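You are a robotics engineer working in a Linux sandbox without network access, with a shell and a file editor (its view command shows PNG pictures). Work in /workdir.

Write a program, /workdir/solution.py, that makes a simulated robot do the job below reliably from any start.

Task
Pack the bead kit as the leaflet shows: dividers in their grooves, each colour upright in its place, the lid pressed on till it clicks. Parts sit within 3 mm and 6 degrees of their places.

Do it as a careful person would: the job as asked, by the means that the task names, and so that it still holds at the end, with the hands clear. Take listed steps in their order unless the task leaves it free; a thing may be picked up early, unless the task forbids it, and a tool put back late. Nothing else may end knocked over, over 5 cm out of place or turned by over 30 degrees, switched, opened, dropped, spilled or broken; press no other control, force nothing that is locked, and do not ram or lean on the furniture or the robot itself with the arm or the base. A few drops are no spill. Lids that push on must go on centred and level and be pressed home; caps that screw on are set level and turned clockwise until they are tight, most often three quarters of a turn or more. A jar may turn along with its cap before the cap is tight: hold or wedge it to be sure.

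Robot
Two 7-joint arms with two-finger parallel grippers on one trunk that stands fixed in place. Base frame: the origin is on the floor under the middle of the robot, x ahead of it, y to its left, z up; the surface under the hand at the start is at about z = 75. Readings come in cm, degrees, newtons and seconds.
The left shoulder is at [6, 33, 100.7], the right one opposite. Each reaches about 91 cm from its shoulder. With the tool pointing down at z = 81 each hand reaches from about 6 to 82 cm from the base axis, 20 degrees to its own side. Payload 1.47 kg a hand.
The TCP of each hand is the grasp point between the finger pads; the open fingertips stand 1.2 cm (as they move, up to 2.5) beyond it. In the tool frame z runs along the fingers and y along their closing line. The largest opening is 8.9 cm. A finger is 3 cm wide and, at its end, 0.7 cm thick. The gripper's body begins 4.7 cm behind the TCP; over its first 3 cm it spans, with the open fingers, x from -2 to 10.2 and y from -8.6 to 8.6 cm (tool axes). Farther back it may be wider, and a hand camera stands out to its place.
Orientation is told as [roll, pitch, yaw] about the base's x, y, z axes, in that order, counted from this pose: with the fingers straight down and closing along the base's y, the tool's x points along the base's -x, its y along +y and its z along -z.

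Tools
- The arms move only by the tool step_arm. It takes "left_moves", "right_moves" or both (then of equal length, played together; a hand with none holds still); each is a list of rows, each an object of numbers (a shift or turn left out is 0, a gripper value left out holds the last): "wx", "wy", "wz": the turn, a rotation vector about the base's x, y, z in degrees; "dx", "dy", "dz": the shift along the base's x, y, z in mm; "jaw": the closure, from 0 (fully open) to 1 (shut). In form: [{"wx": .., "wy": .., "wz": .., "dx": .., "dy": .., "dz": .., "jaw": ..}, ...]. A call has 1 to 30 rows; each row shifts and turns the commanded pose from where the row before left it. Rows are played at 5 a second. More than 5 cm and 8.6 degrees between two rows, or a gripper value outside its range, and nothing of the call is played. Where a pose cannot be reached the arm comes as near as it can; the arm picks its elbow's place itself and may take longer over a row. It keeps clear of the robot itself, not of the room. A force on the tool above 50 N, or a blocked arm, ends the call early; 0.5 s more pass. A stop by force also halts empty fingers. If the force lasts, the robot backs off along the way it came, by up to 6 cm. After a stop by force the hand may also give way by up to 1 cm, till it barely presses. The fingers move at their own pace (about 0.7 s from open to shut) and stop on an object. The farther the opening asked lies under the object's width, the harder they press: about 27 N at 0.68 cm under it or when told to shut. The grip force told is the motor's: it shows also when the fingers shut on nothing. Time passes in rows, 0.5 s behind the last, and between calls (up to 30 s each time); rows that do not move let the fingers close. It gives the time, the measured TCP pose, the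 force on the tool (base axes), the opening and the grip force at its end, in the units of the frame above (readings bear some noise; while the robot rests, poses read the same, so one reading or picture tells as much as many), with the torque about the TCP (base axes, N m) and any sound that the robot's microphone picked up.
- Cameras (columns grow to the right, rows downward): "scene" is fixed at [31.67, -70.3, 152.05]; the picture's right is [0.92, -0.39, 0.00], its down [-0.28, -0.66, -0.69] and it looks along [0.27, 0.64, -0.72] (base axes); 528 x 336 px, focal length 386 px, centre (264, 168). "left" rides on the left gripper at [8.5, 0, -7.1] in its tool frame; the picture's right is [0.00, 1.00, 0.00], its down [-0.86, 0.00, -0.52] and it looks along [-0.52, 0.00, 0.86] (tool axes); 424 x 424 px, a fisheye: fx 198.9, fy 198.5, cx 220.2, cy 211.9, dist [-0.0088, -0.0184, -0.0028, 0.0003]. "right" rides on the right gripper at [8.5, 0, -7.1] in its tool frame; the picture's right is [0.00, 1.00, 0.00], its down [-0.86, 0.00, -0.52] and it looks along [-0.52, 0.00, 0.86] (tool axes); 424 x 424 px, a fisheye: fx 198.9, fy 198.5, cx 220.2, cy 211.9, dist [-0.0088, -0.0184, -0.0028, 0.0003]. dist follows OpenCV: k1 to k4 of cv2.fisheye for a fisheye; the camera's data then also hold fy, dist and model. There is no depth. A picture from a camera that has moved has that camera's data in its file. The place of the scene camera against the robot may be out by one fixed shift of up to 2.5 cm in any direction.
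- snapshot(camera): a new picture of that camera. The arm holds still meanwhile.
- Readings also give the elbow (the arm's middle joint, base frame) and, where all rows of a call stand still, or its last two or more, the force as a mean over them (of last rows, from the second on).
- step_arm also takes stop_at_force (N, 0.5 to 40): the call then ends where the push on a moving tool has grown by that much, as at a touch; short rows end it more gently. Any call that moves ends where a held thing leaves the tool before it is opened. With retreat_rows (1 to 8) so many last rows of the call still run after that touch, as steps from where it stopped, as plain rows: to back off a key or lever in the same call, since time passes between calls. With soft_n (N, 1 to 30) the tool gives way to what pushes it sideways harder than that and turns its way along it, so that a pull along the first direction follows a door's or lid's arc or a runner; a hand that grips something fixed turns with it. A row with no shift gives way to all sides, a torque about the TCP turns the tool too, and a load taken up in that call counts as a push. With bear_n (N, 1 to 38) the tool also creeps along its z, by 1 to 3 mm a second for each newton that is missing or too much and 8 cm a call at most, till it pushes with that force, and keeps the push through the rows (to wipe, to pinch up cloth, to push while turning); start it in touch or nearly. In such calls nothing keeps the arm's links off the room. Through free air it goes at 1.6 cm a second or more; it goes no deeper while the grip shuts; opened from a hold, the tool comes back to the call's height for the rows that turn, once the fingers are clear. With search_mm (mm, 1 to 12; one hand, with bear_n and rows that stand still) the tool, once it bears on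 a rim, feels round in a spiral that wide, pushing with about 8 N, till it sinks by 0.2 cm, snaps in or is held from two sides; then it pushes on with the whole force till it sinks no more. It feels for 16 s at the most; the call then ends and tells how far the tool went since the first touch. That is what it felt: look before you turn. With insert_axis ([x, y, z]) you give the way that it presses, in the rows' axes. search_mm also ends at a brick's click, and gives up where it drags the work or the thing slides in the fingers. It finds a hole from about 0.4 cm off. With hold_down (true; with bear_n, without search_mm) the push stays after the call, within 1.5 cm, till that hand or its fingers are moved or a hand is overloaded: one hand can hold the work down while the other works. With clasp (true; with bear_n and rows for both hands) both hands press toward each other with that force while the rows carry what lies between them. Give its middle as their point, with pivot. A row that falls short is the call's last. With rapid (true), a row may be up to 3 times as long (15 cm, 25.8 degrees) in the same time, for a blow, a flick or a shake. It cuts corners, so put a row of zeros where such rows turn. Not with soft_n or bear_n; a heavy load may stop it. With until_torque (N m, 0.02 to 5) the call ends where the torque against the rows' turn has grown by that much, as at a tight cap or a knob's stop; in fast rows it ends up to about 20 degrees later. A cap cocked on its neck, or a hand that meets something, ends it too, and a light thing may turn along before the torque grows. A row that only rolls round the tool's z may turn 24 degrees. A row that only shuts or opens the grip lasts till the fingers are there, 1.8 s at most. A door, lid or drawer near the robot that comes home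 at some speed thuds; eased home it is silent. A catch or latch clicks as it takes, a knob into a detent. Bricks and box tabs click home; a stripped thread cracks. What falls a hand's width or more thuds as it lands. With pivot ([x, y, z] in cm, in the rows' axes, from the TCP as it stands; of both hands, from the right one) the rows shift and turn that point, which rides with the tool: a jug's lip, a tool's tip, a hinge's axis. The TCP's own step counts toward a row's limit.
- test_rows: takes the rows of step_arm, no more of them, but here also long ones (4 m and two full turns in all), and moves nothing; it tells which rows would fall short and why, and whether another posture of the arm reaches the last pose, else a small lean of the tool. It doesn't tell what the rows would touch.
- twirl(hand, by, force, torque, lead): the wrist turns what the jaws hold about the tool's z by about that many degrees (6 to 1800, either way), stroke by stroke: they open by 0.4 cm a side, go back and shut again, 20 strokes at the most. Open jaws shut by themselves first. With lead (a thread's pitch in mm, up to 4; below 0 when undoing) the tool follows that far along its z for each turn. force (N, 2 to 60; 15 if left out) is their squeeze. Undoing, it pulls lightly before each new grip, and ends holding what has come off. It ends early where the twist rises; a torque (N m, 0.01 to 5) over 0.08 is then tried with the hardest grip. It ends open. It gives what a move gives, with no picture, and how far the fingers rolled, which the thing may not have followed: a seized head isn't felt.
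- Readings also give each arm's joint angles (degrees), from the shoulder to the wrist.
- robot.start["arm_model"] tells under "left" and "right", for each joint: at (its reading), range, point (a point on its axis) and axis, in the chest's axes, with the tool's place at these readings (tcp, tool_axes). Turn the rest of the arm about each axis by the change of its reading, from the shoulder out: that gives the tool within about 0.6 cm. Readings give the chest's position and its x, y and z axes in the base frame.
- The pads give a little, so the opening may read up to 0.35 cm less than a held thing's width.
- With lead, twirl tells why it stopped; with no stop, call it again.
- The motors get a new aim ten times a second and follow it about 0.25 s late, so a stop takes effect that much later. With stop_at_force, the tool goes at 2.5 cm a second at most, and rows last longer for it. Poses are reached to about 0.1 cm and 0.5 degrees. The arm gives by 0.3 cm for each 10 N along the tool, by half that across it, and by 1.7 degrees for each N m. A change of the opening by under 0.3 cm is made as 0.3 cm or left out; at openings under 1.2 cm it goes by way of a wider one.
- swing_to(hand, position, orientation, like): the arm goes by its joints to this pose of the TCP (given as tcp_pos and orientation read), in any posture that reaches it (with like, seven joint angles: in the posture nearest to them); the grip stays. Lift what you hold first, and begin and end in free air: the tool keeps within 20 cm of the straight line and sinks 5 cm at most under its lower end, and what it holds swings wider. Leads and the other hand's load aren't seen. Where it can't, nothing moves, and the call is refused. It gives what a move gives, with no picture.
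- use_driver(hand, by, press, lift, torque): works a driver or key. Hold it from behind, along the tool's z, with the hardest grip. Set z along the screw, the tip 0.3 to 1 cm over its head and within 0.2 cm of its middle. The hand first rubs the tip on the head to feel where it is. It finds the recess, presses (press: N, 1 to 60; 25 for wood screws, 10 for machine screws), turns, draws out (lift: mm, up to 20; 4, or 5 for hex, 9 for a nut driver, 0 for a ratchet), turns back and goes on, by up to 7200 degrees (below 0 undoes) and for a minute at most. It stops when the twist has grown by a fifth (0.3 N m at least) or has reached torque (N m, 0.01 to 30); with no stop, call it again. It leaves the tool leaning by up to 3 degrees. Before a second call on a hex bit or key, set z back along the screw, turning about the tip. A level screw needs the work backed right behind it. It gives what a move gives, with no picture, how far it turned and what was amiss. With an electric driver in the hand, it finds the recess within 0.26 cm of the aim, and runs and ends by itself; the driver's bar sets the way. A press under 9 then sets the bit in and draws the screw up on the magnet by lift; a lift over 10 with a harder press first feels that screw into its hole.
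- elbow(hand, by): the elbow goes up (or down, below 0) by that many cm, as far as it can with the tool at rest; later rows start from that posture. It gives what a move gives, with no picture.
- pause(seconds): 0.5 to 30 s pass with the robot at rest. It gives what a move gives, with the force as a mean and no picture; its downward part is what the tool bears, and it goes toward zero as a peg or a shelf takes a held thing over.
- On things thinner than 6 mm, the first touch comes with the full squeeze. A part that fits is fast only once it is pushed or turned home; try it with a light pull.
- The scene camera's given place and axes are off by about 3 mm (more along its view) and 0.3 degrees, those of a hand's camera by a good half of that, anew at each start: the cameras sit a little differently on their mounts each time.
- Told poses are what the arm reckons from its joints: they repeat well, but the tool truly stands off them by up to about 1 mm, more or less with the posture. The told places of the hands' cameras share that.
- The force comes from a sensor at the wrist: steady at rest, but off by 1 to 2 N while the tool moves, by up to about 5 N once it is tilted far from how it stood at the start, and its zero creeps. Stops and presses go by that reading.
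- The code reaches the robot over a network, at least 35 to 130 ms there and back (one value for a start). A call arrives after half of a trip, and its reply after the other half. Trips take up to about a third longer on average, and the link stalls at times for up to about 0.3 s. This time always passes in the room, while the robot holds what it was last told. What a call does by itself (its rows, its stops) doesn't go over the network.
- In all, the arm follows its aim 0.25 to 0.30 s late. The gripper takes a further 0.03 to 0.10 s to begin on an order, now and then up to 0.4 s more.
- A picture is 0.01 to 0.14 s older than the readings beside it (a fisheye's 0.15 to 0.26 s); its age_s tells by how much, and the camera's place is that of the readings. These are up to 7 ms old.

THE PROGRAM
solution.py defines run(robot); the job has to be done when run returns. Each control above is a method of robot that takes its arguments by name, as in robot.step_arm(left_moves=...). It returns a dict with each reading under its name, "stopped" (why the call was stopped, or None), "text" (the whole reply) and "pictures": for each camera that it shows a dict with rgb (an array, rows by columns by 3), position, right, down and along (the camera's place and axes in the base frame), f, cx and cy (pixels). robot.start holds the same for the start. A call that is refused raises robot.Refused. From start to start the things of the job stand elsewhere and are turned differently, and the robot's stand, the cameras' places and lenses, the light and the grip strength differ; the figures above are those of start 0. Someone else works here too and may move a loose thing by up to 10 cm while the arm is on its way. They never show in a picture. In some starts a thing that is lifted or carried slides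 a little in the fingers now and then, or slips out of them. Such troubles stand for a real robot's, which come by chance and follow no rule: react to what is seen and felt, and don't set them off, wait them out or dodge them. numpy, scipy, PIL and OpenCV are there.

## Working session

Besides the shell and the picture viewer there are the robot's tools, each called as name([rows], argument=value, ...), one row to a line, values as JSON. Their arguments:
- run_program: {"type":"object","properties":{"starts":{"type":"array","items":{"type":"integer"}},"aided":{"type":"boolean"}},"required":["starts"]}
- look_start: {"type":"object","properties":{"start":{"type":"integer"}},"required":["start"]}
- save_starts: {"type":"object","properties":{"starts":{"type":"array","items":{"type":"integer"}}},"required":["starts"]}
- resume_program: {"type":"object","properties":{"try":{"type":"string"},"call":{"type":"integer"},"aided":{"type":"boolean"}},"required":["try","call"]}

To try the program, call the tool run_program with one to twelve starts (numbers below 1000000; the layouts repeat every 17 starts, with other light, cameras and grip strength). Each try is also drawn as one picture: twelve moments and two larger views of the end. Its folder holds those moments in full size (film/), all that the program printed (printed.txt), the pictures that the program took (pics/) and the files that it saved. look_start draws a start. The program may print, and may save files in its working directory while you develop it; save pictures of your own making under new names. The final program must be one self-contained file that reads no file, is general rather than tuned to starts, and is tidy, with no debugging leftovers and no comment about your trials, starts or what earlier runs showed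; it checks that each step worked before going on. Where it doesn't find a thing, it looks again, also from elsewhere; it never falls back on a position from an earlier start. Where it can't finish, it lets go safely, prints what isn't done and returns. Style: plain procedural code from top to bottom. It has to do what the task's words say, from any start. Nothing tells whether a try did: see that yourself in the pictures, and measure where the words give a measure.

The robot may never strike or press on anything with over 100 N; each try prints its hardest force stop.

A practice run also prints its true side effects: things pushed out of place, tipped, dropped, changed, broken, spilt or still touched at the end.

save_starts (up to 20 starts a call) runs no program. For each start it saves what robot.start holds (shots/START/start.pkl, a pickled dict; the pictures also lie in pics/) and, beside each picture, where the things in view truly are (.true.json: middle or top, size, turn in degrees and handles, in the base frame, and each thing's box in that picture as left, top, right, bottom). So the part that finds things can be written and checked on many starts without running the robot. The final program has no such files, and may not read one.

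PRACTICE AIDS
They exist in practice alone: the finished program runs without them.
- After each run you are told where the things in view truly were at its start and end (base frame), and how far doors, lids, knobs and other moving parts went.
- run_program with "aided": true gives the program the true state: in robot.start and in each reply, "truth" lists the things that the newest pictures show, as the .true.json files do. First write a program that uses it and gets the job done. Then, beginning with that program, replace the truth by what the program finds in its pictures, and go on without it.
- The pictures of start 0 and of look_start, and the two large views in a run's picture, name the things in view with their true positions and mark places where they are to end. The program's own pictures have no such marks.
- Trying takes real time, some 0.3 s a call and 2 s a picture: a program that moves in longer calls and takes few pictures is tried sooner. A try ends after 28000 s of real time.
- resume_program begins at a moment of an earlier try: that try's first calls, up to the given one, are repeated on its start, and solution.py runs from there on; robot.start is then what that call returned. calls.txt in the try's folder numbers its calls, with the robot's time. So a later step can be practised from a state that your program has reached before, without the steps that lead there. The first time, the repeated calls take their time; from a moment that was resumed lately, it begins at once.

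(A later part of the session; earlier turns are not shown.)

```bash
cd /workdir; cat src/1_head.py src/2_vision.py
```

```text
"""Packs the bead kit: dividers, then packs and reels in the leaflet's order, then the lid.

Lengths are in cm and angles in degrees. A pose is [x, y, z, roll, pitch, yaw], and a flat pose
[x, y, z, yaw]. The kit frame has its origin in the middle of the box, its x across the box, away
from the robot, and its y along it.
"""
from contextlib import suppress
from itertools import product

import cv2
import numpy as np
from scipy.ndimage import gaussian_filter1d
from scipy.optimize import least_squares, minimize
from scipy.spatial.transform import Rotation

# The leaflet: back row, then front row, each from left to right.
LEAFLET = ['red', 'orange', 'yellow', 'green', 'reel', 'reel', 'pink', 'purple', 'blue', 'teal']
# For each colour: the cap's hue, spread of hue and saturation, then the beads' hue, spread of hue
# and least saturation.
COLOURS = {'red': (-1, 11, 0.72, 3, 13, 0.15), 'orange': (25, 9, 0.77, 22, 11, 0.15),
           'yellow': (48, 11, 0.76, 47, 13, 0.15), 'green': (131, 22, 0.58, 125, 26, 0.1),
           'teal': (173, 18, 0.68, 170, 20, 0.1), 'blue': (222, 18, 0.68, 224, 20, 0.1),
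           'purple': (271, 22, 0.54, 274, 26, 0.1), 'pink': (-19, 11, 0.47, -12, 17, 0.12)}

# The kit and its work mat.
TABLE, MAT, FLOOR, HOLDER, RIM = 75.0, 76.2, 76.6, 77.1, 79.8
MAT_MIDDLE, MAT_HALF = -3.6, (15.6, 35.7)
BOX_HALF, WALL = (5.205, 12.555), 0.22
LID_HALF, LID_PLATE, LID_HANDLE, HANDLE_HALF = (5.55, 12.9), 1.42, 3.6, (0.6, 3.3)
LONG, SHORT, DIVIDER_HEIGHT = 24.4, 9.7, 2.0
CELL, ROW = 4.9, 5.0
RADIUS, HEIGHT, HUB = 1.6, 3.0, 0.4
# How a pack may rest: its tilt, the step of the search round it, and how far it is trusted.
TILTS = [(0, 360, 1.0), (28, 45, 0.97), (58, 45, 0.9), (90, 30, 1.0), (180, 360, 0.95)]

# The robot.
SHOULDER = {'left': np.array([6.0, 33.0]), 'right': np.array([6.0, -33.0])}
SIDE = {'left': 1, 'right': -1}
FULL_OPENING = 8.88
TIP, FINGER = 2.46, 0.85
WRIST, REACH, CROSSING = 27.0, 69.8, 18.0
TRAVEL = 86.0
MEETING, APART = np.array([50.0, 0.0, 96.0]), 5.2
UP = np.array([0.0, 0.0, 1.0])

state = {}


class Setback(Exception):
    """A step didn't work out; the hand lets go, looks again and has another try."""


# ---------------------------------------------------------------- geometry

def heading(yaw):
    return np.array([np.cos(np.radians(yaw)), np.sin(np.radians(yaw)), 0.0])


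def bearing(vector):
    return np.degrees(np.arctan2(vector[1], vector[0]))


def wrap(angle, period=360):
    return (angle + period / 2) % period - period / 2


def turned(vectors, yaw):
    return np.asarray(vectors, float) @ np.array([heading(yaw), heading(yaw + 90), UP])


def frame(angles):
    """The axes of a frame that is turned by [roll, pitch, yaw], as rows."""
    return Rotation.from_euler('xyz', angles, degrees=True).as_matrix().T


def tool_axes(angles):
    return frame(angles) * [[-1], [1], [-1]]


def grid(xs, ys, z):
    return np.stack(np.broadcast_arrays(xs[:, None], ys[None, :], z), -1)


def from_kit(points):
    return turned(points, state['box'][3]) + [*state['box'][:2], 0]


def to_kit(points):
    return turned(np.subtract(points, [*state['box'][:2], 0]), -state['box'][3])


def outside(places, pose, half):
    """How far places lie outside a rectangle at a flat pose; below zero within it."""
    beyond = abs(turned(places - pose[:3], -pose[3])[..., :2]) - half
    return np.linalg.norm(np.maximum(beyond, 0), axis=-1) + np.minimum(beyond.max(-1), 0)


def in_box(place, margin=0):
    return outside(place, state['box'], BOX_HALF) < margin


def off_mat(place):
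    return outside(to_kit(place), np.array([MAT_MIDDLE, 0, MAT, 0]), MAT_HALF)


def kit_area(margin, step, z):
    """An even grid of places over the mat and a margin round it."""
    xs, ys = [np.arange(-half - margin, half + margin, step) for half in MAT_HALF]
    return from_kit(grid(xs + MAT_MIDDLE, ys, z))


def descend(misfit, start, steps, limit):
    simplex = np.vstack([start, start + np.diag(steps)])
    options = {'initial_simplex': simplex, 'xatol': 0.01, 'fatol': 1e-3, 'maxfev': limit}
    return minimize(misfit, start, method='Nelder-Mead', options=options)


# ---------------------------------------------------------------- pictures

def project(pic, points):
    """The pixels of base-frame points in a hand camera's picture."""
    x, y, z = np.moveaxis((points - pic['position']) @ pic['axes'].T, -1, 0)
    radius = np.hypot(x, y) + 1e-9
    angle = np.minimum(np.arctan2(radius, z), 1.3)
    scale = angle * np.polyval([*pic['dist'][::-1], 1], angle ** 2) / radius
    return np.stack([pic['cx'] + pic['f'] * scale * x, pic['cy'] + pic['fy'] * scale * y], -1)


def sample(pic, image, points):
    """The image's values at a two-dimensional array of points; NaN where they aren't seen."""
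    pixels = project(pic, points).astype(np.float32)
    return cv2.remap(image, pixels, None, cv2.INTER_LINEAR, borderValue=(np.nan,) * 4)


def gripper_mask(pic, opening):
    """True where the picture shows the gripper or lies outside the lens's circle."""
    rows, columns = np.indices(pic['rgb'].shape[:2])
    mask = np.hypot(columns - pic['cx'], rows - pic['cy']) > 205
    mask = (mask | (rows > pic['cy'] + 96)).astype(np.uint8)
    tip = TIP - 1.26 * (opening / FULL_OPENING) ** 3.2
    finger = [(-0.1, 0.25), (0.9, 0.25), (1.5, -1.3), (-0.1, -4.2), (2.0, -4.2)]
    for side in (1, -1):
        corners = [(x, side * (opening / 2 + y), tip + z) for x in (-1.7, 1.7) for y, z in finger]
        pixels = project(pic, pic['tool'][:3] + np.array(corners) @ tool_axes(pic['tool'][3:]))
        cv2.fillConvexPoly(mask, cv2.convexHull(np.int32(np.round(pixels))), 1)
    return mask > 0


def covered(pic, middle, half, heights):
    """1 where the picture shows a rectangle of the kit frame at one of these heights, else 0."""
    mask = np.zeros(pic['value'].shape, np.float32)
    corners = np.array([(1, 1), (1, -1), (-1, -1), (-1, 1)]) * half + [middle, 0]
    border = np.linspace(corners, np.roll(corners, -1, 0), 40, axis=1).reshape(-1, 2)
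    for z in heights:
        pixels = project(pic, from_kit(np.c_[border, np.full(len(border), z)]))
        cv2.fillPoly(mask, [np.int32(np.round(pixels))], 1)
    return mask


def colour_cast(raw):
    """The colour that the mat's grey has in this camera, judged by the gripper's housing."""
    row, column = int(raw['cy']) + 150, int(raw['cx'])
    cast = raw['rgb'][row - 20:row + 20, column - 50:column + 50].mean((0, 1)) * [1.02, 1, 1.047]
    return np.float32(cast / cast.mean())


def corrected(pic, error):
    """The picture with its camera shifted (3 numbers), turned (3) and zoomed (per cent)."""
    turn, zoom = Rotation.from_rotvec(error[3:6], degrees=True).as_matrix(), 1 + error[6] / 100
    return dict(pic, position=pic['position'] + error[:3] @ pic['axes'], axes=turn @ pic['axes'],
                f=pic['f'] * zoom, fy=pic['fy'] * zoom)


def prepare(raw, tool, opening, error, cast):
    """Adds a picture's hue, saturation and brightness, all relative to the mat's dark grey."""
    pic = corrected(dict(raw, tool=tool, axes=np.array([raw['right'], raw['down'], raw['along']])), error)
    rgb = raw['rgb'] / cast
    hidden = gripper_mask(pic, opening)
    greys = np.where(hidden, np.float32(np.nan), rgb.mean(2))
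    if 'box' in state:
        on_mat = sample(pic, greys, kit_area(0, 0.5, MAT))
        greys = on_mat if np.isfinite(on_mat).sum() > 200 else greys
    rgb /= np.nanpercentile(greys, 27) + 1
    hsv = cv2.cvtColor(rgb, cv2.COLOR_RGB2HSV)
    hsv[hidden] = np.nan
    pic['hue'], pic['saturation'], pic['value'] = cv2.split(hsv)
    pic['white'] = pic['value'] * (1 - pic['saturation'])
    pic['dark'] = -rgb.mean(2)
    pic['rosy'] = pic['white'] + rgb @ np.float32([2, -4, 2])
    return pic


def ramp(values, low, high):
    return np.clip((values - low) / (high - low), 0, 1)


def hue_match(pic, hue, spread):
    return ramp(abs(wrap(pic['hue'] - hue)), spread + 3, spread - 3)


def box_pink(pic):
    return (ramp(abs(wrap(pic['hue'] + 15)), 50, 35) * ramp(pic['saturation'], 0.08, 0.14)
            * ramp(pic['value'], 1.2, 1.6))


# ---------------------------------------------------------------- box, lid and dividers

def find_rectangles(pics, maps, area, half, margin, yaws, count=1):
    """Where rectangles stand out most in maps of the pictures: a list of (contrast, flat pose).

    The area is an even grid of places; each place takes the mean of the maps that show it.
    """
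    views = np.array([sample(pic, image, area) for pic, image in zip(pics, maps)])
    mean = np.float32(np.nansum(views, 0) / np.maximum(np.isfinite(views).sum(0), 1))
    step = area[1, 0] - area[0, 0]
    size = int((max(half) + margin) / np.linalg.norm(step)) + 1
    offsets = grid(*[np.arange(-size, size + 1) * np.linalg.norm(step)] * 2, 0)
    scores = []
    for yaw in yaws:
        beyond = (abs(turned(offsets, bearing(step) - yaw)[..., :2]) - half).max(-1)
        inner, ring = beyond <= 0, (beyond > margin / 3) & (beyond <= margin)
        kernel = np.float32(inner / inner.sum() - ring / ring.sum())
        scores.append(cv2.filter2D(mean, -1, kernel, borderType=cv2.BORDER_CONSTANT))
    score, choice = np.max(scores, 0), np.argmax(scores, 0)
    found = []
    for _ in range(count):
        peak = np.unravel_index(score.argmax(), score.shape)
        yaw = yaws[choice[peak]]
        found.append((float(score[peak]), np.array([*area[peak], yaw])))
        beyond = abs(turned(area - area[peak], -yaw)[..., :2]) - half
        score[(beyond < np.maximum(half, margin)).all(-1)] = -1
    return found


def rectangle(half, spacing=0.4):
    """Points on a rectangle's outline and their outward normals."""
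    points, normals = [], []
    for axis in (0, 1):
        span = max(half[1 - axis] - 0.6, 0.03)
        for along in np.linspace(-span, span, max(int(2 * span / spacing), 6)):
            for sign in (1, -1):
                normals.append(sign * np.eye(3)[axis])
                points.append(half[axis] * normals[-1] + along * np.eye(3)[1 - axis])
    return np.array(points), np.array(normals)


def laid(outline, pose):
    return pose[:3] + turned(outline[0], pose[3]), turned(outline[1], pose[3])


def find_edges(pic, image, points, normals, overhang, width):
    """Seeks the edge of a bright thing on a darker ground within some pixels of an outline.

    Sides that face the camera by more than the overhang aren't used. For each point it returns
    whether it is seen, whether it has an edge, the edge's shift in pixels, and the pixels per cm.
    """
    pixels = project(pic, points + 0.1 * normals) - project(pic, points)
    density = np.maximum(10 * np.linalg.norm(pixels, axis=1), 1)
    steps = np.arange(-width - 2, width + 2.1, 0.125)
    profile = sample(pic, image, points[:, None] + steps[:, None] * (normals / density[:, None])[:, None])
    seen = np.isfinite(profile).all(1) & (((points - pic['position']) * normals).sum(1) > -overhang)
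    fall = -gaussian_filter1d(np.nan_to_num(profile), 6, order=1)[:, 16:-16]
    return seen, seen & (fall.max(1) > 0.01), steps[16:-16][fall.argmax(1)], density


def fit_outline(pic, image, outline, pose, reach, free=(0, 1, 3), overhang=0.3):
    """Refines a flat pose from the edges that lie within reach pixels of an outline.

    Returns the pose and the share of the seen points that agree with it, in the worse direction.
    """
    pose, free = np.array(pose, float), list(free)
    for width in (reach, reach, 4, 3):
        points, normals = laid(outline, pose)
        seen, found, shift, density = find_edges(pic, image, points, normals, overhang, width)
        swing = np.radians((np.cross(UP, points - pose[:3]) * normals).sum(1))
        effect = np.c_[normals, swing][:, free] * density[:, None]
        weight = found * 1.0
        for scale in (6, 4, 2, 1, 0.7, 0.7, 0.7):
            matrix = (effect.T * weight) @ effect + 0.01 * np.eye(len(free))
            change = np.linalg.solve(matrix, (effect.T * weight) @ shift)
            miss = shift - effect @ change
            weight = found / (1 + (miss / scale) ** 2)
        pose[free] += change
    agree = found & (abs(miss) < 1.5)
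    sides = [side for side in abs(outline[1][:, :2].T) > 0.5 if side.any()]
    return pose, min((agree & side).sum() / max((seen & side).sum(), 5) for side in sides)


def fit_box(pic, reach):
    return fit_outline(pic, pic['rosy'], rectangle(BOX_HALF), state['box'], reach)


def fingertips(tool):
    """The outline that the shut fingertips show to their camera."""
    marks = [mark for side in (1, -1) for t in np.linspace(0, 1, 20) for mark in (
        ((-1.37, side * (0.22 + 0.25 * t), 0), (-1, 0, 0)),
        ((-1.5, side * 0.62, 0.15 + 0.6 * t), (0, side, 0)))]
    return laid(np.swapaxes(marks, 0, 1), np.r_[tool[:3] + TIP * tool_axes(tool[3:])[2], tool[5]])


def fit_camera(pics):
    """A camera's error, from pictures of the box; in the first, the shut fingers show against it.

    Returns the error and the share of the edges that agree with it, in the worst picture.
    """
    def sights(x):
        box = laid(rectangle(BOX_HALF), state['box'] + [x[7], x[8], 0, x[9]])
        return ([(corrected(pic, x), pic['rosy'], *box, 0.3) for pic in pics]
                + [(corrected(pics[0], x), pics[0]['dark'], *fingertips(pics[0]['tool']), 99)])

    def misses(x):
        return [((project(pic, points) - pixels) * across).sum(1)[found]
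                for (pic, _, points, _, _), (found, pixels, across) in zip(sights(x), edges)]

    x, doubt = np.zeros(10), np.array([0.3, 0.3, 0.3, 0.4, 0.4, 0.4, 0.3, 9, 9, 9])
    for width in (10, 10, 5, 3):
        edges = []
        for pic, image, points, normals, overhang in sights(x):
            _, found, shift, density = find_edges(pic, image, points, normals, overhang, width)
            along = project(pic, points + 0.1 * np.cross(UP, normals)) - project(pic, points)
            across = along[:, ::-1] * [1, -1] / (np.linalg.norm(along, axis=1, keepdims=True) + 1e-9)
            edges.append((found, project(pic, points + normals * (shift / density)[:, None]), across))
        x = least_squares(lambda x: np.concatenate(misses(x) + [x / doubt]), x, loss='soft_l1', f_scale=0.7).x
    return x[:7], min((abs(miss) < 1.2).sum() / max(len(miss), 30) for miss in misses(x))


def thin_lines(pic):
    """Thin bright colourless lines, such as a divider's top edge."""
    white = np.nan_to_num(pic['white'])
    thin = white - cv2.morphologyEx(white, cv2.MORPH_OPEN, np.ones((6, 6), np.uint8))
    return cv2.dilate(ramp(thin, 0.4, 1.2), np.ones((3, 3))) * ramp(pic['saturation'], 0.2, 0.12)


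def find_dividers(pics, length):
    """The dividers of this length that stand outside the box, the nearest to the box first."""
    yaws = state['box'][3] + (0 if length == LONG else 90) + np.arange(-4, 5, 2)
    found = find_rectangles(pics, [thin_lines(pic) for pic in pics],
                            kit_area(1.5, 0.15, MAT + DIVIDER_HEIGHT), (0.3, length / 2), 1.4, yaws, 8)
< truncated lines 339-341 >
...=lambda pose: np.linalg.norm(to_kit(pose[:3])[:2]))


def fit_divider_sides(pic, pose, length, free=(0, 1, 3)):
    """Refines a divider's pose from the two long sides of its top edge."""
    points, normals = rectangle((0.1, length / 2), 0.2)
    sides = normals[:, 1] == 0
    return fit_outline(pic, pic['white'], (points[sides], normals[sides]), pose, 4, free, 99)


def find_lid(pics):
    """The lid's pose, found by the pink handle on its grey plate, or None."""
    area = kit_area(6, 0.25, MAT + LID_HANDLE)
    handles = find_rectangles(pics, [box_pink(pic) for pic in pics], area, HANDLE_HALF, 1.6,
                              np.arange(-90, 90, 5), 10)
    plate = grid(*[np.linspace(1 - half, half - 1, 15) for half in LID_HALF], 0)
    state['contrasts'] = []
    for contrast, pose in handles:
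        pose[2] = MAT + LID_PLATE
        points = pose[:3] + turned(plate, pose[3])
        shades = np.array([sample(pic, pic['white'], points) for pic in pics])
        grey = ((shades > 1.15) & (shades < 2.1)).sum() / (np.isfinite(shades).sum() + 1)
        state['contrasts'].append((contrast, np.r_[pose[:3], 100*grey]))
        on_mat = abs(to_kit(pose[:3])[1]) < MAT_HALF[1] - LID_HALF[0]
        if contrast > 0.35 and grey > 0.7 and on_mat and not in_box(pose[:3], 2):
            return pose
    return None


def find_raised_handle(pics):
    """The pose of the handle's top if the lid rests on the box or against it, else None."""
    maps = [box_pink(pic) * ramp(pic['value'], 1.8, 2.3) * ramp(pic['saturation'], 0.42, 0.33)
            for pic in pics]
    peaks = [find_rectangles(pics, maps, from_kit(grid(*[np.arange(-20, 15, 0.25)] * 2, z)), HANDLE_HALF,
                             1.6, state['box'][3] + np.arange(-30, 31, 5))[0]
             for z in MAT + LID_HANDLE + np.arange(0, 3.6, 0.5)]
    contrast, pose = max(peaks, key=lambda peak: peak[0])
    return pose if contrast > 0.62 and pose[2] > MAT + LID_HANDLE + 0.4 else None


# ---------------------------------------------------------------- stray dividers

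def divider_white(pic):
    return cv2.GaussianBlur(ramp(pic['white'], 1.1, 3.0) * (1 - box_pink(pic)), (3, 3), 0.7)


def strip_contrast(pics, maps, pose, outline, gap):
    """By how much a strip at a pose is brighter than what lies a gap beyond its outline."""
    points, normals = outline
    inner = points - normals * min(gap, points[:, 1].max())
    places = pose[:3] + np.array([inner, points + gap * normals]) @ frame(pose[3:])
    steps = np.array([np.subtract(*sample(pic, image, places)) for pic, image in zip(pics, maps)])
    steps = np.nansum(steps, 0) / (np.isfinite(steps).sum(0) + 0.5)
    sides = [steps[normals[:, 1] == side].mean() for side in (1, -1, 0)]
    return 0.7 * np.mean(sides) + 0.3 * min(sides[:2])


def fit_stray(pics, pose, length):
    """The divider near a pose: whether it lies, and the pose of its upper face or top edge."""
    maps, fits = [divider_white(pic) for pic in pics], []
    for lying, slope in product((False, True), (0, 175 / length, -175 / length)):
        outline = rectangle((length / 2, DIVIDER_HEIGHT / 2 + 0.05 if lying else 0.1), length / 16)
        scale = np.array([1, 1, 1, 30 if lying else 0.001, 100 / length, 100 / length])
        guess = np.r_[pose[:3], 0, slope, pose[-1]] / scale
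        for gap in (0.7, 0.4, 0.2):
            fit = descend(lambda x: -strip_contrast(pics, maps, x * scale, outline, gap),
                          guess, [gap] * 6, 150)
            guess = fit.x
        fits.append({'contrast': -fit.fun, 'lying': lying, 'pose': guess * scale, 'length': length})
    return max(fits, key=lambda fit: fit['contrast'])


def among(pose, length, dividers):
    """Tells whether a top edge at this pose runs along one of these standing dividers."""
    line = pose[:3] + np.outer([-0.3, 0, 0.3], length * heading(pose[-1]))
    return any(outside(line, top, (0.7, size / 2)).min() < 0 and abs(wrap(pose[-1] - top[3] - 90, 180)) < 15
               and -1.5 < pose[2] - top[2] < (0.4 if size == length else 3) for top, size in dividers)


def is_stray(fit, dividers, least):
    return fit['contrast'] > least and (fit['lying'] or not among(fit['pose'], fit['length'], dividers))


def find_strays(pics, length, dividers):
    """What may be a divider of this length on the mat, lid or box, other than these; best first."""
    maps = [np.maximum(divider_white(pic), thin_lines(pic))
            * covered(pic, MAT_MIDDLE + 1.5, np.subtract(MAT_HALF, [2.5, 1]), [MAT]) for pic in pics]
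    peaks = [peak for z in (MAT + 0.4, MAT + 2.2, RIM - 0.4, RIM + 0.8) for peak in find_rectangles(
        pics, maps, kit_area(0, 0.25, z), (length / 2, 0.3), 1.4, np.arange(-90, 90, 7.5), 8)]
    fits = [fit_stray(pics, pose, length) for contrast, pose in peaks
            if contrast > 0.12 and not among(pose, length, dividers)]
    strays = []
    for fit in sorted(fits, key=lambda fit: -fit['contrast']):
        if is_stray(fit, dividers, 0.1) and all(
                np.linalg.norm(fit['pose'][:3] - other['pose'][:3]) > 3 for other in strays):
            strays.append(fit)
    return strays


def top_side(pics, stray):
    """1 if a lying divider's top edge is on the side of its pose's y, else -1, by its notches."""
    pose, short = stray['pose'], stray['length'] == SHORT
    along = np.arange(-0.8, 0.81, 0.05) + (0 if short else CELL / 2)
    dips = []
    for side in (1, -1):
        places = pose[:3] + grid(along, side * np.array([0.35, 0.55, 0.75]), 0) @ frame(pose[3:])
        lines = [sample(pic, divider_white(pic), places).mean(1) for pic in pics]
        dips.append(np.nansum([np.median(line) - line.min() for line in lines]))
    return 1 if (dips[0] < dips[1]) == short else -1


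# ---------------------------------------------------------------- packs and reels

def round_model(kind, spacing, grow=0.0):
    """Surface points of a pack or reel about its middle: places, normals times area, levels."""
    radius, top = RADIUS + grow, HEIGHT / 2 + grow
    taper = 0.0 if kind == 'reel' or grow else 0.14
    rings = []
    rows = round(2 * top / spacing)
    for z in (np.arange(rows) + 0.5) * 2 * top / rows - top:
        level = float(abs(z) < 1.25) if kind == 'reel' else 1.0 if z > 0.8 else 0.5
        slope = taper if z < 0.8 else 0.0
        rings.append((radius + slope * (z - 0.8), z, 1, -slope, 2 * top / rows, level))
    for end, size in ((1, radius), (-1, radius - 2.3 * taper)):
        rows = round(size / spacing)
        for r in (np.arange(rows) + 0.5) * size / rows:
            level = float(r < HUB and end > 0) if kind == 'reel' else 1.0 if end > 0 else 0.5
            rings.append((r, end * top, 0, end, size / rows, level))
    points, patches, levels = [], [], []
    for r, z, outward, upward, width, level in rings:
        count = max(round(2 * np.pi * r / spacing / 1.5), 6)
        for angle in (np.arange(count) + len(points) * 0.618) * 360 / count:
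            points.append(r * heading(angle) + z * UP)
            patches.append((outward * heading(angle) + upward * UP) * width * 2 * np.pi * r / count)
            levels.append(level)
    return np.array(points), np.array(patches), np.array(levels)


def hub_dots(pic):
    """Small bright spots with dark grey all round them, such as a reel's hub."""
    value = cv2.GaussianBlur(np.nan_to_num(pic['value'], nan=3), (3, 3), 0.6)
    grey = ramp(cv2.blur(np.nan_to_num(pic['saturation']), (7, 7)), 0.25, 0.15)
    dots = []
    for radius in (3, 4, 6, 9):
        ring = cv2.circle(np.zeros((2 * radius + 1,) * 2, np.uint8), (radius, radius), radius, 1)
        around = cv2.dilate(value, ring)
        dots.append(ramp(value - around, 0.1, 0.35) * ramp(around, 1.9, 1.6))
    return np.max(dots, 0) * grey


def round_evidence(pic, kind, place):
    """Four maps: the level that the model predicts, its background, foreign colour, and hubs."""
    saturation = pic['saturation']
    if kind == 'reel':
        level, hubs = ramp(pic['value'] + 2 * np.minimum(saturation, 0.15), 1.2, 1.65), hub_dots(pic)
        table = [1 - covered(pic, MAT_MIDDLE, np.add(MAT_HALF, doubt), [MAT]) for doubt in (0.8, -0.5)]
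        ground = np.clip(np.nan_to_num(level), *table)
        window = int(4.2 * pic['f'] / np.linalg.norm(place - pic['position']))
        wide = cv2.morphologyEx(np.nan_to_num(abs(level - ground), nan=1), cv2.MORPH_OPEN,
                                np.ones((window, window), np.uint8))
        ground += wide * (1 - 2 * ground)
        foreign = ramp(saturation * pic['value'], 0.3, 0.5)
        box, grey = covered(pic, 0, BOX_HALF, [RIM]) > 0, ramp(saturation, 0.17, 0.11)
        ground[box], foreign[box] = (level + grey)[box], 0.5 * (1 - grey[box])
    else:
        cap_hue, cap_spread, cap_saturation, hue, spread, low = COLOURS[kind]
        if kind == 'pink':
            low += 0.1 * covered(pic, 0, np.add(BOX_HALF, 0.2), np.linspace(MAT, RIM, 4))
        body = ramp(saturation, low, low + 0.12) * hue_match(pic, hue, spread)
        cap = ramp(saturation / cap_saturation, 0.68, 0.9) * hue_match(pic, cap_hue, cap_spread)
        level = np.maximum(cap, (body + cap) / 2) * ramp(pic['value'], 0.3, 0.5)
        foreign = ramp(saturation, 0.45, 0.6) * (1 - hue_match(pic, cap_hue, cap_spread + 4))
        ground = hubs = np.zeros_like(level)
    return cv2.GaussianBlur(np.float32(np.dstack([level, ground, foreign, hubs])), (3, 3), 0.7)


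def in_sight(points, views):
    """False for points behind the box's walls or in the gloom between its dividers."""
    height = points[..., 2]
    at_rim = points + views * (np.maximum(RIM - height, 0) / views[..., 2])[..., None]
    return np.where(in_box(points), in_box(at_rim) & (height > FLOOR + 1.7), ~in_box(at_rim))


def round_scores(pics, maps, model, centres, axes):
    """For each pose: the evidence that the model explains, and all evidence within its outline."""
    first = np.cross(axes, [0.31, 0.17, 0.93])
    first /= np.linalg.norm(first, axis=1, keepdims=True)
    frames = np.stack([first, np.cross(axes, first), axes], 1)
    points, patches = centres[:, None] + model[0] @ frames, model[1] @ frames
    explained = present = 0
    for pic, image in zip(pics, maps):
        view = pic['position'] - points
        weight = 400 * np.maximum((patches * view).sum(-1), 0) / (view ** 2).sum(-1) ** 1.5
        if in_box(centres[0], 6):
            weight *= in_sight(points, view)
        level, ground, foreign, hubs = np.moveaxis(sample(pic, image, points), -1, 0)
        signal = (level - ground) ** 2
        bonus = 10 * hubs * model[2] * (model[1][:, 2] > 0)
        explained += np.nansum(weight * (signal - (level - model[2]) ** 2 - foreign + bonus), 1)
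        present += np.nansum(weight * signal, 1)
    return explained, present


def axis_of(tilt, yaw):
    return np.sin(np.radians(tilt)) * heading(yaw) + np.cos(np.radians(tilt)) * UP


def fit_round(pics, kind, place, spacing=0.2):
    """The pose of the pack or reel near a place, with its quality: the share that it explains."""
    maps = [round_evidence(pic, kind, place) for pic in pics]
    coarse, model = round_model(kind, 0.4), round_model(kind, spacing)
    shifts = np.arange(-1.2, 1.3, 0.6)
    centres = place + np.concatenate([grid(shifts, shifts, z) for z in (-0.7, 0.5)]).reshape(-1, 3)

    def gain(centre, tilt, yaw):
        sunk = max((MAT if off_mat(centre) < -0.5 else TABLE) + HEIGHT / 2 - 0.2 - centre[2], 0)
        astray = max(np.linalg.norm(centre - place) - 3, 0) + sunk
        explained = round_scores(pics, maps, model, centre[None], axis_of(tilt, yaw)[None])[0][0]
        return explained - 10 * astray

    fits = []
    for tilt, step, trust in TILTS:
        yaws = np.arange(0, 360, step)
        table = np.array([round_scores(pics, maps, coarse, centres,
                                       np.tile(axis_of(tilt, yaw), (len(centres), 1)))[0]
                          for yaw in yaws])
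        turn, shift = np.unravel_index(table.argmax(), table.shape)
        fit = descend(lambda x: -gain(x[:3], tilt, 30 * x[3]), [*centres[shift], yaws[turn] / 30],
                      [0.4, 0.4, 0.6, 0.5], 30 / spacing)
        if tilt % 90 and abs(off_mat(fit.x[:3])) > 2.5:
            trust *= 0.85
        fits.append((-fit.fun * trust, tilt, fit.x[:3], 30 * fit.x[3]))
    state['fits'] = fits
    _, tilt, centre, yaw = max(fits, key=lambda fit: fit[0])
    levels = np.array([FLOOR] if in_box(centre) else [TABLE, MAT, MAT + LID_PLATE])
    levels += RADIUS if tilt == 90 else HEIGHT / 2
    z = levels[abs(levels - centre[2]).argmin()]
    if tilt % 90 == 0 and abs(z - centre[2]) < 0.9:
        fit = descend(lambda x: -gain(np.r_[x, z], tilt, yaw), centre[:2], [0.2, 0.2], 60)
        centre = np.r_[fit.x, z]
    halo = round_model(kind, 0.4, 1.0)
    around = round_scores(pics, maps, halo, centre[None], axis_of(tilt, yaw)[None])[1][0]
    explained = gain(centre, tilt, yaw)
    return {'kind': kind, 'centre': centre, 'tilt': tilt, 'yaw': yaw, 'gain': explained,
            'quality': explained / (around + 0.3) * (1.4 if in_box(centre) else 1)}


def fit_top(pic, kind, centre):
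    """The centre of an upright pack or reel from its cap's or hub's edge, and the fit's quality."""
    if kind == 'reel':
        radius, image, marks = HUB, pic['value'], hub_dots(pic)
    else:
        radius, image = RADIUS - 0.05, pic['value'] * pic['saturation']
        marks = ramp(round_evidence(pic, kind, centre)[..., 0], 0.6, 1) * image
    area = centre + grid(*[np.arange(-3.5, 3.55, 0.1)] * 2, HEIGHT / 2)
    [(contrast, top)] = find_rectangles([pic], [marks], area, (0.8 * radius,) * 2, radius / 2, [0])
    normals = np.array([heading(angle) for angle in range(0, 360, 10)])
    top, quality = fit_outline(pic, image, (radius * normals, normals), top, 6, (0, 1),
                               99 if kind == 'reel' else 1)
    return top[:3] - HEIGHT / 2 * UP, quality * (contrast > 0.1)


def find_rounds(pics, kind):
    """The likely packs or reels of a kind in the pictures, on the table or on top of the box."""
    maps = [round_evidence(pic, kind, pic['position'] - 25 * UP) for pic in pics]
    blobs = [abs(image[..., 0] - image[..., 1]) - image[..., 2] for image in maps]
    over_box = from_kit(grid(np.arange(-9, 9, 0.4), np.arange(-16, 16, 0.4), RIM + 1.3))
    peaks = find_rectangles(pics, blobs, kit_area(13, 0.4, MAT + 1.5), (1.5, 1.5), 2.0, [0],
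                            16 if kind == 'reel' else 4)
    peaks += find_rectangles(pics, blobs, over_box, (1.5, 1.5), 2.0, [0], 2)
    places = [pose[:3] for contrast, pose in peaks if contrast > 0.06]
    if kind == 'reel':
        peaks = find_rectangles(pics, [image[..., 3] for image in maps], kit_area(13, 0.25, MAT + 2.5),
                                (0.9, 0.9), 2.0, [0], 6)
        places += [pose[:3] - UP for contrast, pose in peaks if contrast > 0.01]
    return [fit_round(pics, kind, place, 0.4) for place in places]
```

```bash
cd /workdir; cat src/3_motion.py; cat src/devtail.py
```

```text
# ---------------------------------------------------------------- moving and looking

def call(control, **arguments):
    try:
        state['reading'] = getattr(state['robot'], control)(**arguments)
    except state['robot'].Refused as refusal:
        raise Setback('the robot refused: %s' % refusal)
    return state['reading']['stopped']


def opening_of(hand):
    return state['reading'][hand + '_opening']


def pose_of(hand):
    """The measured [x, y, z, roll, pitch, yaw], with the yaw counted as the wrist is wound."""
    reading = state['reading']
    pose = np.r_[reading[hand + '_tcp_pos'] + state['lift'][hand], reading[hand + '_orientation']]
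    wound = azimuth(hand, pose) + SIDE[hand] * (180 + reading[hand + '_joint angles'][6])
    pose[5] = wound + wrap(pose[5] - wound)
    return pose


def azimuth(hand, place):
    return bearing(place[:2] - SHOULDER[hand])


def wrist_yaw(hand, place, yaw, period=360):
    """The same yaw, give or take whole periods, within the wrist's range at this place."""
    beyond = (SIDE[hand] * (yaw - azimuth(hand, place)) + 20) % period - 20
    return azimuth(hand, place) + SIDE[hand] * beyond


def stretch(hand, place, yaw=0, pitch=0):
    """The level distance from the shoulder to the wrist."""
    wrist = place[:2] + WRIST * np.sin(np.radians(pitch)) * heading(yaw)[:2]
    return np.linalg.norm(wrist - SHOULDER[hand])


def strain(hand, place, yaw=0, pitch=0, margin=0):
    """How far a place lies beyond the hand's reach, or within the other arm's room."""
    beyond = max(stretch(hand, place, yaw, pitch) - REACH, -SIDE[hand] * place[1] - CROSSING)
    return max(beyond + margin, 0)


def nearer_hand(place):
    return min(SIDE, key=lambda hand: stretch(hand, place))


def hand_for(*places):
    """The hand at work if it reaches all these places, else the one that reaches them best."""
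    return min(SIDE, key=lambda hand: (max(strain(hand, place) for place in places),
                                       hand != state['busy']))


def tool_pose(tips, yaw, pitch=0):
    """The pose that puts the middle of the fingertips at a place."""
    return np.r_[tips - TIP * tool_axes([0, pitch, yaw])[2], 0, pitch, yaw]


def play(hand, goal, step, opening=None, rest=1, **options):
    """Sends the rows from the hand's aim to the goal. Returns why the call stopped, or None."""
    start = state['aim'][hand]
    way = goal - start
    count = int(np.ceil(max(np.linalg.norm(way[:3]) / step, np.linalg.norm(way[3:]) / 8, 1)))
    if count + rest > 30:
        return (play(hand, start + way / 2, step, opening, 0, **options)
                or play(hand, goal, step, None, rest, **options))
    turns = Rotation.from_euler('xyz', np.linspace(start, goal, count + 1)[:, 3:], degrees=True)
    rows = [dict(zip(('dx', 'dy', 'dz', 'wx', 'wy', 'wz'), map(float, (*way[:3] * 10 / count, *turn))))
            for turn in (turns[1:] * turns[:-1].inv()).as_rotvec(degrees=True)]
    if opening is not None:
        rows[0]['jaw'] = float(np.clip(1 - opening / FULL_OPENING, 0, 1))
    stopped = call('step_arm', **{hand + '_moves': rows + [{'dx': 0}] * rest}, **options)
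    state['aim'][hand] = pose_of(hand) if stopped else np.array(goal)
    if stopped and 'left the tool' in stopped:
        raise Setback('it slipped out of the fingers')
    return stopped


def move(hand, goal, step=3.0, opening=None, rest=1):
    """Goes to a pose through free air and checks that the hand got there."""
    for _ in range(3):
        if play(hand, goal, step, opening, rest):
            raise Setback('the arm met something')
        state['aim'][hand] = goal = np.array(goal)
        miss = pose_of(hand) - goal
        if np.linalg.norm(miss[:3]) < 0.35 and np.linalg.norm(miss[3:]) < 1.2:
            return
        state['aim'][hand] = goal + miss
        if abs(state['reading'][hand + '_joint angles'][0]) > 170:
            straighten(hand)
    raise Setback('the pose is out of reach')


def raised(pose, by):
    return pose + [0, 0, by, 0, 0, 0]


def drawn_back(pose, by):
    return np.r_[pose[:3] - by * tool_axes(pose[3:])[2], pose[3:]]


def rise(hand, z, step=1.5):
    aim = state['aim'][hand]
    if aim[2] < z - 0.05:
        move(hand, raised(aim, z - aim[2]), step, rest=0)


def straighten(hand):
    """Swings a twisted arm back to elbow up, where it is clear of the wall and reaches best."""
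    if abs(state['reading'][hand + '_joint angles'][2]) < 35:
        return
    pose = state['aim'][hand].copy()
    pose[1:3] = SIDE[hand] * max(SIDE[hand] * pose[1], 8), max(pose[2], TRAVEL + 6)
    play(hand, pose, 2.0, rest=0)
    way = SIDE[hand] * azimuth(hand, pose)
    wrist = np.clip(SIDE[hand] * pose[5] - way - 180, -170, 170)
    call('swing_to', hand=hand, position=(pose[:3] - state['lift'][hand]).tolist(),
         orientation=wrap(pose[3:]).tolist(), like=[-float(way), 15, 0, 110, 0, 55, float(wrist)])
    call('pause', seconds=0.5)
    state['aim'][hand] = pose_of(hand)


def travel(hand, goal, opening=None, step=3.0):
    """Goes up, across and down to a pose, once the other hand is out of the way."""
    if state['busy'] not in (None, hand):
        park(state['busy'])
    state['busy'] = hand
    rise(hand, TRAVEL - 1)
    straighten(hand)
    above = raised(goal, max(TRAVEL - 1 - goal[2], 0))
    move(hand, above, step, opening, 1 if above[2] > goal[2] else 2)
    if above[2] > goal[2]:
        move(hand, goal, 1.5, rest=2)


def park(hand):
    rise(hand, TRAVEL + 2)
    straighten(hand)
    aim, place = state['aim'][hand], np.array([58, SIDE[hand] * 35, 94])
    if abs(aim[1]) > abs(place[1]):
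        move(hand, np.r_[(aim[:3] + place) / 2, aim[3:]], rest=0)
    move(hand, np.r_[place, 0, 0, SIDE[hand] * 60], rest=0)
    state['busy'] = None


def line_up(hand, goal):
    """Comes down to a pose in short stages that take out what the arm is off sideways."""
    for height in (0.8, 0.4, 0.0):
        error = pose_of(hand) - state['aim'][hand]
        state['aim'][hand] += error * [1, 1, 0, 1, 1, 1]
        if play(hand, raised(goal, height), 1.0, stop_at_force=4):
            return


def lower(hand, z, force=3, step=0.3):
    """Goes straight down to a height, or to a touch. Tells whether it touched."""
    aim = state['aim'][hand]
    return play(hand, raised(aim, z - aim[2]), step, stop_at_force=force) is not None


def wiggle(hand, goal, size):
    """Bears down lightly while sweeping about a pose: along the fingers, across them and round."""
    swing = size * np.array([0.5, 1, 0.5, 0, -0.5, -1, -0.5, 0])[:, None]
    ways = heading(goal[5]), heading(goal[5] + 90), UP / 2
    path = np.concatenate([swing * way for way in ways] + [np.zeros((4, 3))])
    steps = np.diff(path, axis=0, prepend=[(state['aim'][hand] - goal)[:3] * [1, 1, 0]]) * 10
    rows = [dict(zip(('dx', 'dy', 'wz'), map(float, step))) for step in steps]
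    stopped = call('step_arm', **{hand + '_moves': rows}, bear_n=3)
    state['aim'][hand][:3] = [*goal[:2], pose_of(hand)[2]]
    if stopped:
        state['aim'][hand] = pose_of(hand)
        raise Setback('it is stuck')


def feel_in(hand, goal, clear, allowed, beyond=0.3):
    """Lowers a held part to a pose, wiggling it where it is held up. Tells whether it went in.

    The part is clear of everything at that far above the pose, and in when it stops within the
    allowed height of it.
    """
    line_up(hand, raised(goal, clear))
    for size in (0, 0.12, 0.2, 0.2, 0.3):
        if size:
            wiggle(hand, goal, size)
        lower(hand, goal[2] - beyond, 2 if size else 3)
        if pose_of(hand)[2] <= goal[2] + allowed:
            return True
        state['aim'][hand][2] = pose_of(hand)[2]
    return False


def nudge(hand, top, way, yaw):
    """Slides a thing some way with the shut fingertips on its top. Returns that top's height."""
    travel(hand, tool_pose(top + 1.5 * UP, yaw), opening=0)
    if lower(hand, top[2] + TIP - 0.5, 2):
        play(hand, state['aim'][hand], 1, rest=2, bear_n=2.5)
        play(hand, state['aim'][hand] + np.r_[way[:2], np.zeros(4)], max(np.linalg.norm(way) / 26, 0.06),
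             rest=3, bear_n=2.5)
    state['aim'][hand][2] = height = pose_of(hand)[2]
    rise(hand, TRAVEL - 1)
    return height - TIP


def set_opening(hand, opening):
    jaw = float(np.clip(1 - opening / FULL_OPENING, 0, 1))
    call('step_arm', **{hand + '_moves': [{'jaw': jaw}, {'dx': 0}]})
    return opening_of(hand)


def grip(hand, centre, least, most):
    """Shuts the fingers on a thing and notes where its centre is in the tool's frame."""
    if not least < set_opening(hand, 0) < most:
        raise Setback('the fingers missed it')
    pose = pose_of(hand)
    state['held'] = tool_axes(pose[3:]) @ (centre - pose[:3]) * [1, 0, 1]
    state['width'], state['source'] = opening_of(hand), pose


def carrying_pose(hand, centre, yaw, pitch):
    """The pose that brings the held thing's centre to a place."""
    if opening_of(hand) < state['width'] / 2:
        raise Setback('it is no longer in the fingers')
    return np.r_[centre - state['held'] @ tool_axes([0, pitch, yaw]), 0, pitch, yaw]


def release(hand, opening):
    state['held'] = None
    set_opening(hand, opening)


def let_go(hand):
    """After a setback: puts back whatever the hand still holds, and lifts the hand clear."""
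    with suppress(Setback):
        if state['held'] is not None and opening_of(hand) > state['width'] / 2:
            travel(hand, raised(state['source'], 3))
            feel_in(hand, state['source'], 1.5, 0.4, 1.5)
    state['held'] = None
    with suppress(Setback):
        if state['reading'][hand + '_grip_force'] > 5:
            set_opening(hand, opening_of(hand) + 0.8)
        aim = state['aim'][hand]
        play(hand, raised(aim, max(TRAVEL - aim[2], 0)), 1.5)


def look(hand):
    raw = state['robot'].snapshot(camera=hand)['pictures'][hand]
    raw, tool = dict(raw, position=raw['position'] + state['lift'][hand]), pose_of(hand)
    axes = tool_axes(tool[3:])
    mount = state['mount'].setdefault(hand, axes @ (raw['position'] - tool[:3]))
    tool[:3] = raw['position'] - mount @ axes
    cast = state['cast'].setdefault(hand, colour_cast(raw))
    return prepare(raw, tool, opening_of(hand), state['error'][hand], cast)


def view_pose(hand, x, y, z, turn=35):
    """A pose for looking down from a place of the kit frame, drawn into the arm's easy reach."""
    place = from_kit([x, y, z])
    way = azimuth(hand, place)
    place[:2] = SHOULDER[hand] + np.clip(stretch(hand, place), 38, 63) * heading(way)[:2]
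    return np.r_[place, 0, 0, way + SIDE[hand] * turn]


# ================================================================ development only
import pickle, traceback, warnings, time
np.set_printoptions(suppress=True, linewidth=220, precision=2)
_STOP = False
_SN = []; _LOG = open('log.txt', 'w'); _T = {'truth': [], 'known': [], 'elbow': -99, 'tag': ''}
def _log(*a): print(*a, file=_LOG, flush=True)
def _fmt(v):
        return '{%s}' % ' '.join('%s=%s' % (k, _fmt(x)) for k, x in v.items()) if 'rgb' not in v else 'pic%s' % v.get('n', '')
    if isinstance(v, np.ndarray): return str(np.round(v, 2)) if v.size < 8 else 'arr'
    if isinstance(v, (list, tuple)): return '(%s)' % ', '.join(_fmt(x) for x in v)
    if isinstance(v, float): return '%.2f' % v
    return getattr(v, '__name__', str(v))
class _Proxy:
    def __init__(self, robot): self.r = robot; self.start = robot.start; self.Refused = robot.Refused
    def snapshot(self, camera):
        r = self.r.snapshot(camera=camera); rd = state['reading']
        r['pictures'][camera]['n'] = len(_SN)
        _SN.append(dict(pic=r['pictures'][camera], cam=camera, tag=_T['tag'], truth=r.get('truth', []), pos=rd.get(camera + '_tcp_pos'), ori=rd.get(camera + '_orientation'),
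                        op=rd.get(camera + '_opening'), off=state['error'].get(camera), lift=state['lift'][camera].copy(), mount=state['mount'].get(camera), box=np.array(state.get('box', [0] * 4)), lid=state.get('lid')))
        _log('  snap', len(_SN) - 1, camera)
        for t in r.get('truth', []):
            if 'centre' not in t or not any(k in t['name'] for k in ('pack', 'reel', 'divider', 'lid')): continue
            if all(k['name'] != t['name'] or np.linalg.norm(np.subtract(k['centre'], t['centre'])) > 0.15 or abs(k['tilt'] - t['tilt']) > 2 for k in _T['known']):
                _T['known'].append(t); _log('     TRUTH', t['name'], t['centre'], t['yaw'], t['tilt'])
        return r
    def __getattr__(self, name):
        def f(**kw):
            r = getattr(self.r, name)(**kw)
            h = kw['hand'] if 'hand' in kw else 'left' if 'left_moves' in kw else 'right' if 'right_moves' in kw else state['busy'] or 'left'
            if 'left_elbow' in r and 'box' in state: _T['elbow'] = max(_T['elbow'], r['left_elbow'][1] - state.get('box', [0, 0])[1])
            extra = [l for l in r['text'].split('\n') if not l.startswith(('left', 'right', 'chest', 'time', 'stopped', 'stops so'))]
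            st = r['stopped'] or ''
            _log('   %.0f' % r['time_s'], h[0], r[h + '_tcp_pos'], r[h + '_orientation'], 'F', r[h + '_wrist_force'], 'op', r[h + '_opening'], 'ey', r[h + '_elbow'][1], 'j3', r[h + '_joint angles'][2], 'j7', r[h + '_joint angles'][6], name if name != 'step_arm' else '',
                 'TOUCH' if 'as much as was asked' in st else st[:120], extra or '')
            return r
        return f
def _wrap(name, tag=False, extra=None):
    g = globals()[name]
    def f(*a, **k):
        if tag: _T['tag'] = name; _log('>>', name, _fmt(a))
        try: r = g(*a, **k)
        except Setback as e: _log('!! SETBACK in', name, e); raise
        if not tag: _log('  =', name, _fmt(a[:3]) if extra != 'noargs' else '', '->', _fmt(r), extra() if callable(extra) else '')
        return r
    f.__name__ = name; globals()[name] = f
for _n in _TAGS if '_TAGS' in globals() else ('calibrate', 'survey', 'put_divider', 'divider_is_home', 'recover_divider', 'hand_over', 'set_on_lid', 'grip_stray', 'drag_stray', 'pick_divider', 'put_round', 'pick_round', 'grasp_round', 'set_aside', 'stand_in_cell', 'centre_in_cell', 'put_lid', 'press_lid', 'lay_lid_aside', 'pick_lid', 'lid_is_level', 'let_go', 'feel_in', 'wiggle'): _wrap(_n, True)
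for _n in ('fit_camera', 'fit_top', 'plan_divider', 'free_spot', 'nudge', 'look_at_stray'): _wrap(_n)
_wrap('plan_stray_grip', extra='noargs'); _wrap('find_raised_handle', extra='noargs'); _wrap('find_strays', extra='noargs')
_wrap('fit_outline', extra='noargs'); _wrap('plan_grasp', extra='noargs')
for _n in ('find_dividers', 'find_lid'): _wrap(_n, extra=lambda: _fmt([c for c, p in state['contrasts']]))
_fr = fit_round
def fit_round(pics, kind, place, spacing=0.2):
    r = _fr(pics, kind, place, spacing)
    if len(pics) < 3: _log('  = fit_round', len(pics), _fmt(r), _fmt(np.array([f[0] for f in state['fits']])))
    return r
_wrap('note_rounds', extra=lambda: '\n      ' + '\n      '.join(_fmt(t) for t in state['loose']))
if _STOP:
    def put_divider(*a): raise SystemExit
_INJECT = ''
_RNG = np.random.default_rng(); _DONE = set()
def _drop(hand, goal, step, pick):
    """carry toward goal and lose the load on the way; pick(points) -> allowed mask"""
    start = state['aim'][hand]; n = int(np.ceil(max(np.linalg.norm((goal - start)[:3]) / step, np.linalg.norm((goal - start)[3:]) / 8, 1)))
    f = np.linspace(0, 1, 200); P = start + f[:, None] * (goal - start); t = _RNG.choice(f[pick(P[:, :3])])
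    k = max(int(np.ceil(t * n)), 1); end = start + (goal - start) * t * (k + 1) / k
    R = Rotation.from_euler('xyz', np.linspace(start, end, k + 2)[:, 3:], degrees=True)
    rows = [dict(zip(('dx', 'dy', 'dz', 'wx', 'wy', 'wz'), map(float, (*(end - start)[:3] * 10 / (k + 1), *w)))) for w in (R[1:] * R[:-1].inv()).as_rotvec(degrees=True)]
    rows[k]['jaw'] = float(1 - (state['width'] + 1.5) / FULL_OPENING)
    call('step_arm', **{hand + '_moves': rows}); state['aim'][hand] = end
    _log('## DROP at', to_kit((start + t * (goal - start))[:3])); rise(hand, end[2] + 2); set_opening(hand, 0)
    raise Setback('injected drop')
if 'round' in _INJECT:
    _sic = stand_in_cell
    def stand_in_cell(hand, index):
        if ('r', index) not in _DONE:
            _DONE.add(('r', index)); hover = carrying_pose(hand, cell_of(index), state['box'][3], 0)
            _drop(hand, raised(hover, TRAVEL - 0.5 - hover[2]), 2.5, lambda P: outside(P, state['box'], BOX_HALF) < 1.0)
        _sic(hand, index)
if 'divider' in _INJECT:
    _ins = insert_divider
    def insert_divider(hand, index):
        if ('d', index) not in _DONE and (index or 'long' in _INJECT):
            _DONE.add(('d', index)); _, _, _, _, pitch, yaw = state['aim'][hand]
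            yaw += wrap(groove_of(index)[3] + 90 - yaw, 180)
            hover = carrying_pose(hand, groove_of(index)[:3] + (RIM - FLOOR + 1.7) * UP, yaw, pitch)
            rise(hand, hover[2], 1.0)
            _drop(hand, hover, 2.0, lambda P: np.ones(len(P), bool))
        _ins(hand, index)
    def put_round(index): raise SystemExit
_run = run
def run(robot):
    _T['known'] += [t for t in robot.start.get('truth', []) if 'centre' in t and 'tilt' in t]
    for t in _T['known']: _log('     TRUTH', t['name'], t['centre'], t['yaw'], t['tilt'])
    try: _run(_Proxy(robot))
    except SystemExit: pass
    except BaseException: _log(traceback.format_exc()); raise
    finally:
        print('elbow %.1f time %.0f pics %d lift %.2f %.2f' % (_T['elbow'], state['reading']['time_s'], len(_SN), state['lift']['left'][2], state['lift']['right'][2]))
        pickle.dump(_SN, open('snaps.pkl', 'wb'))
```

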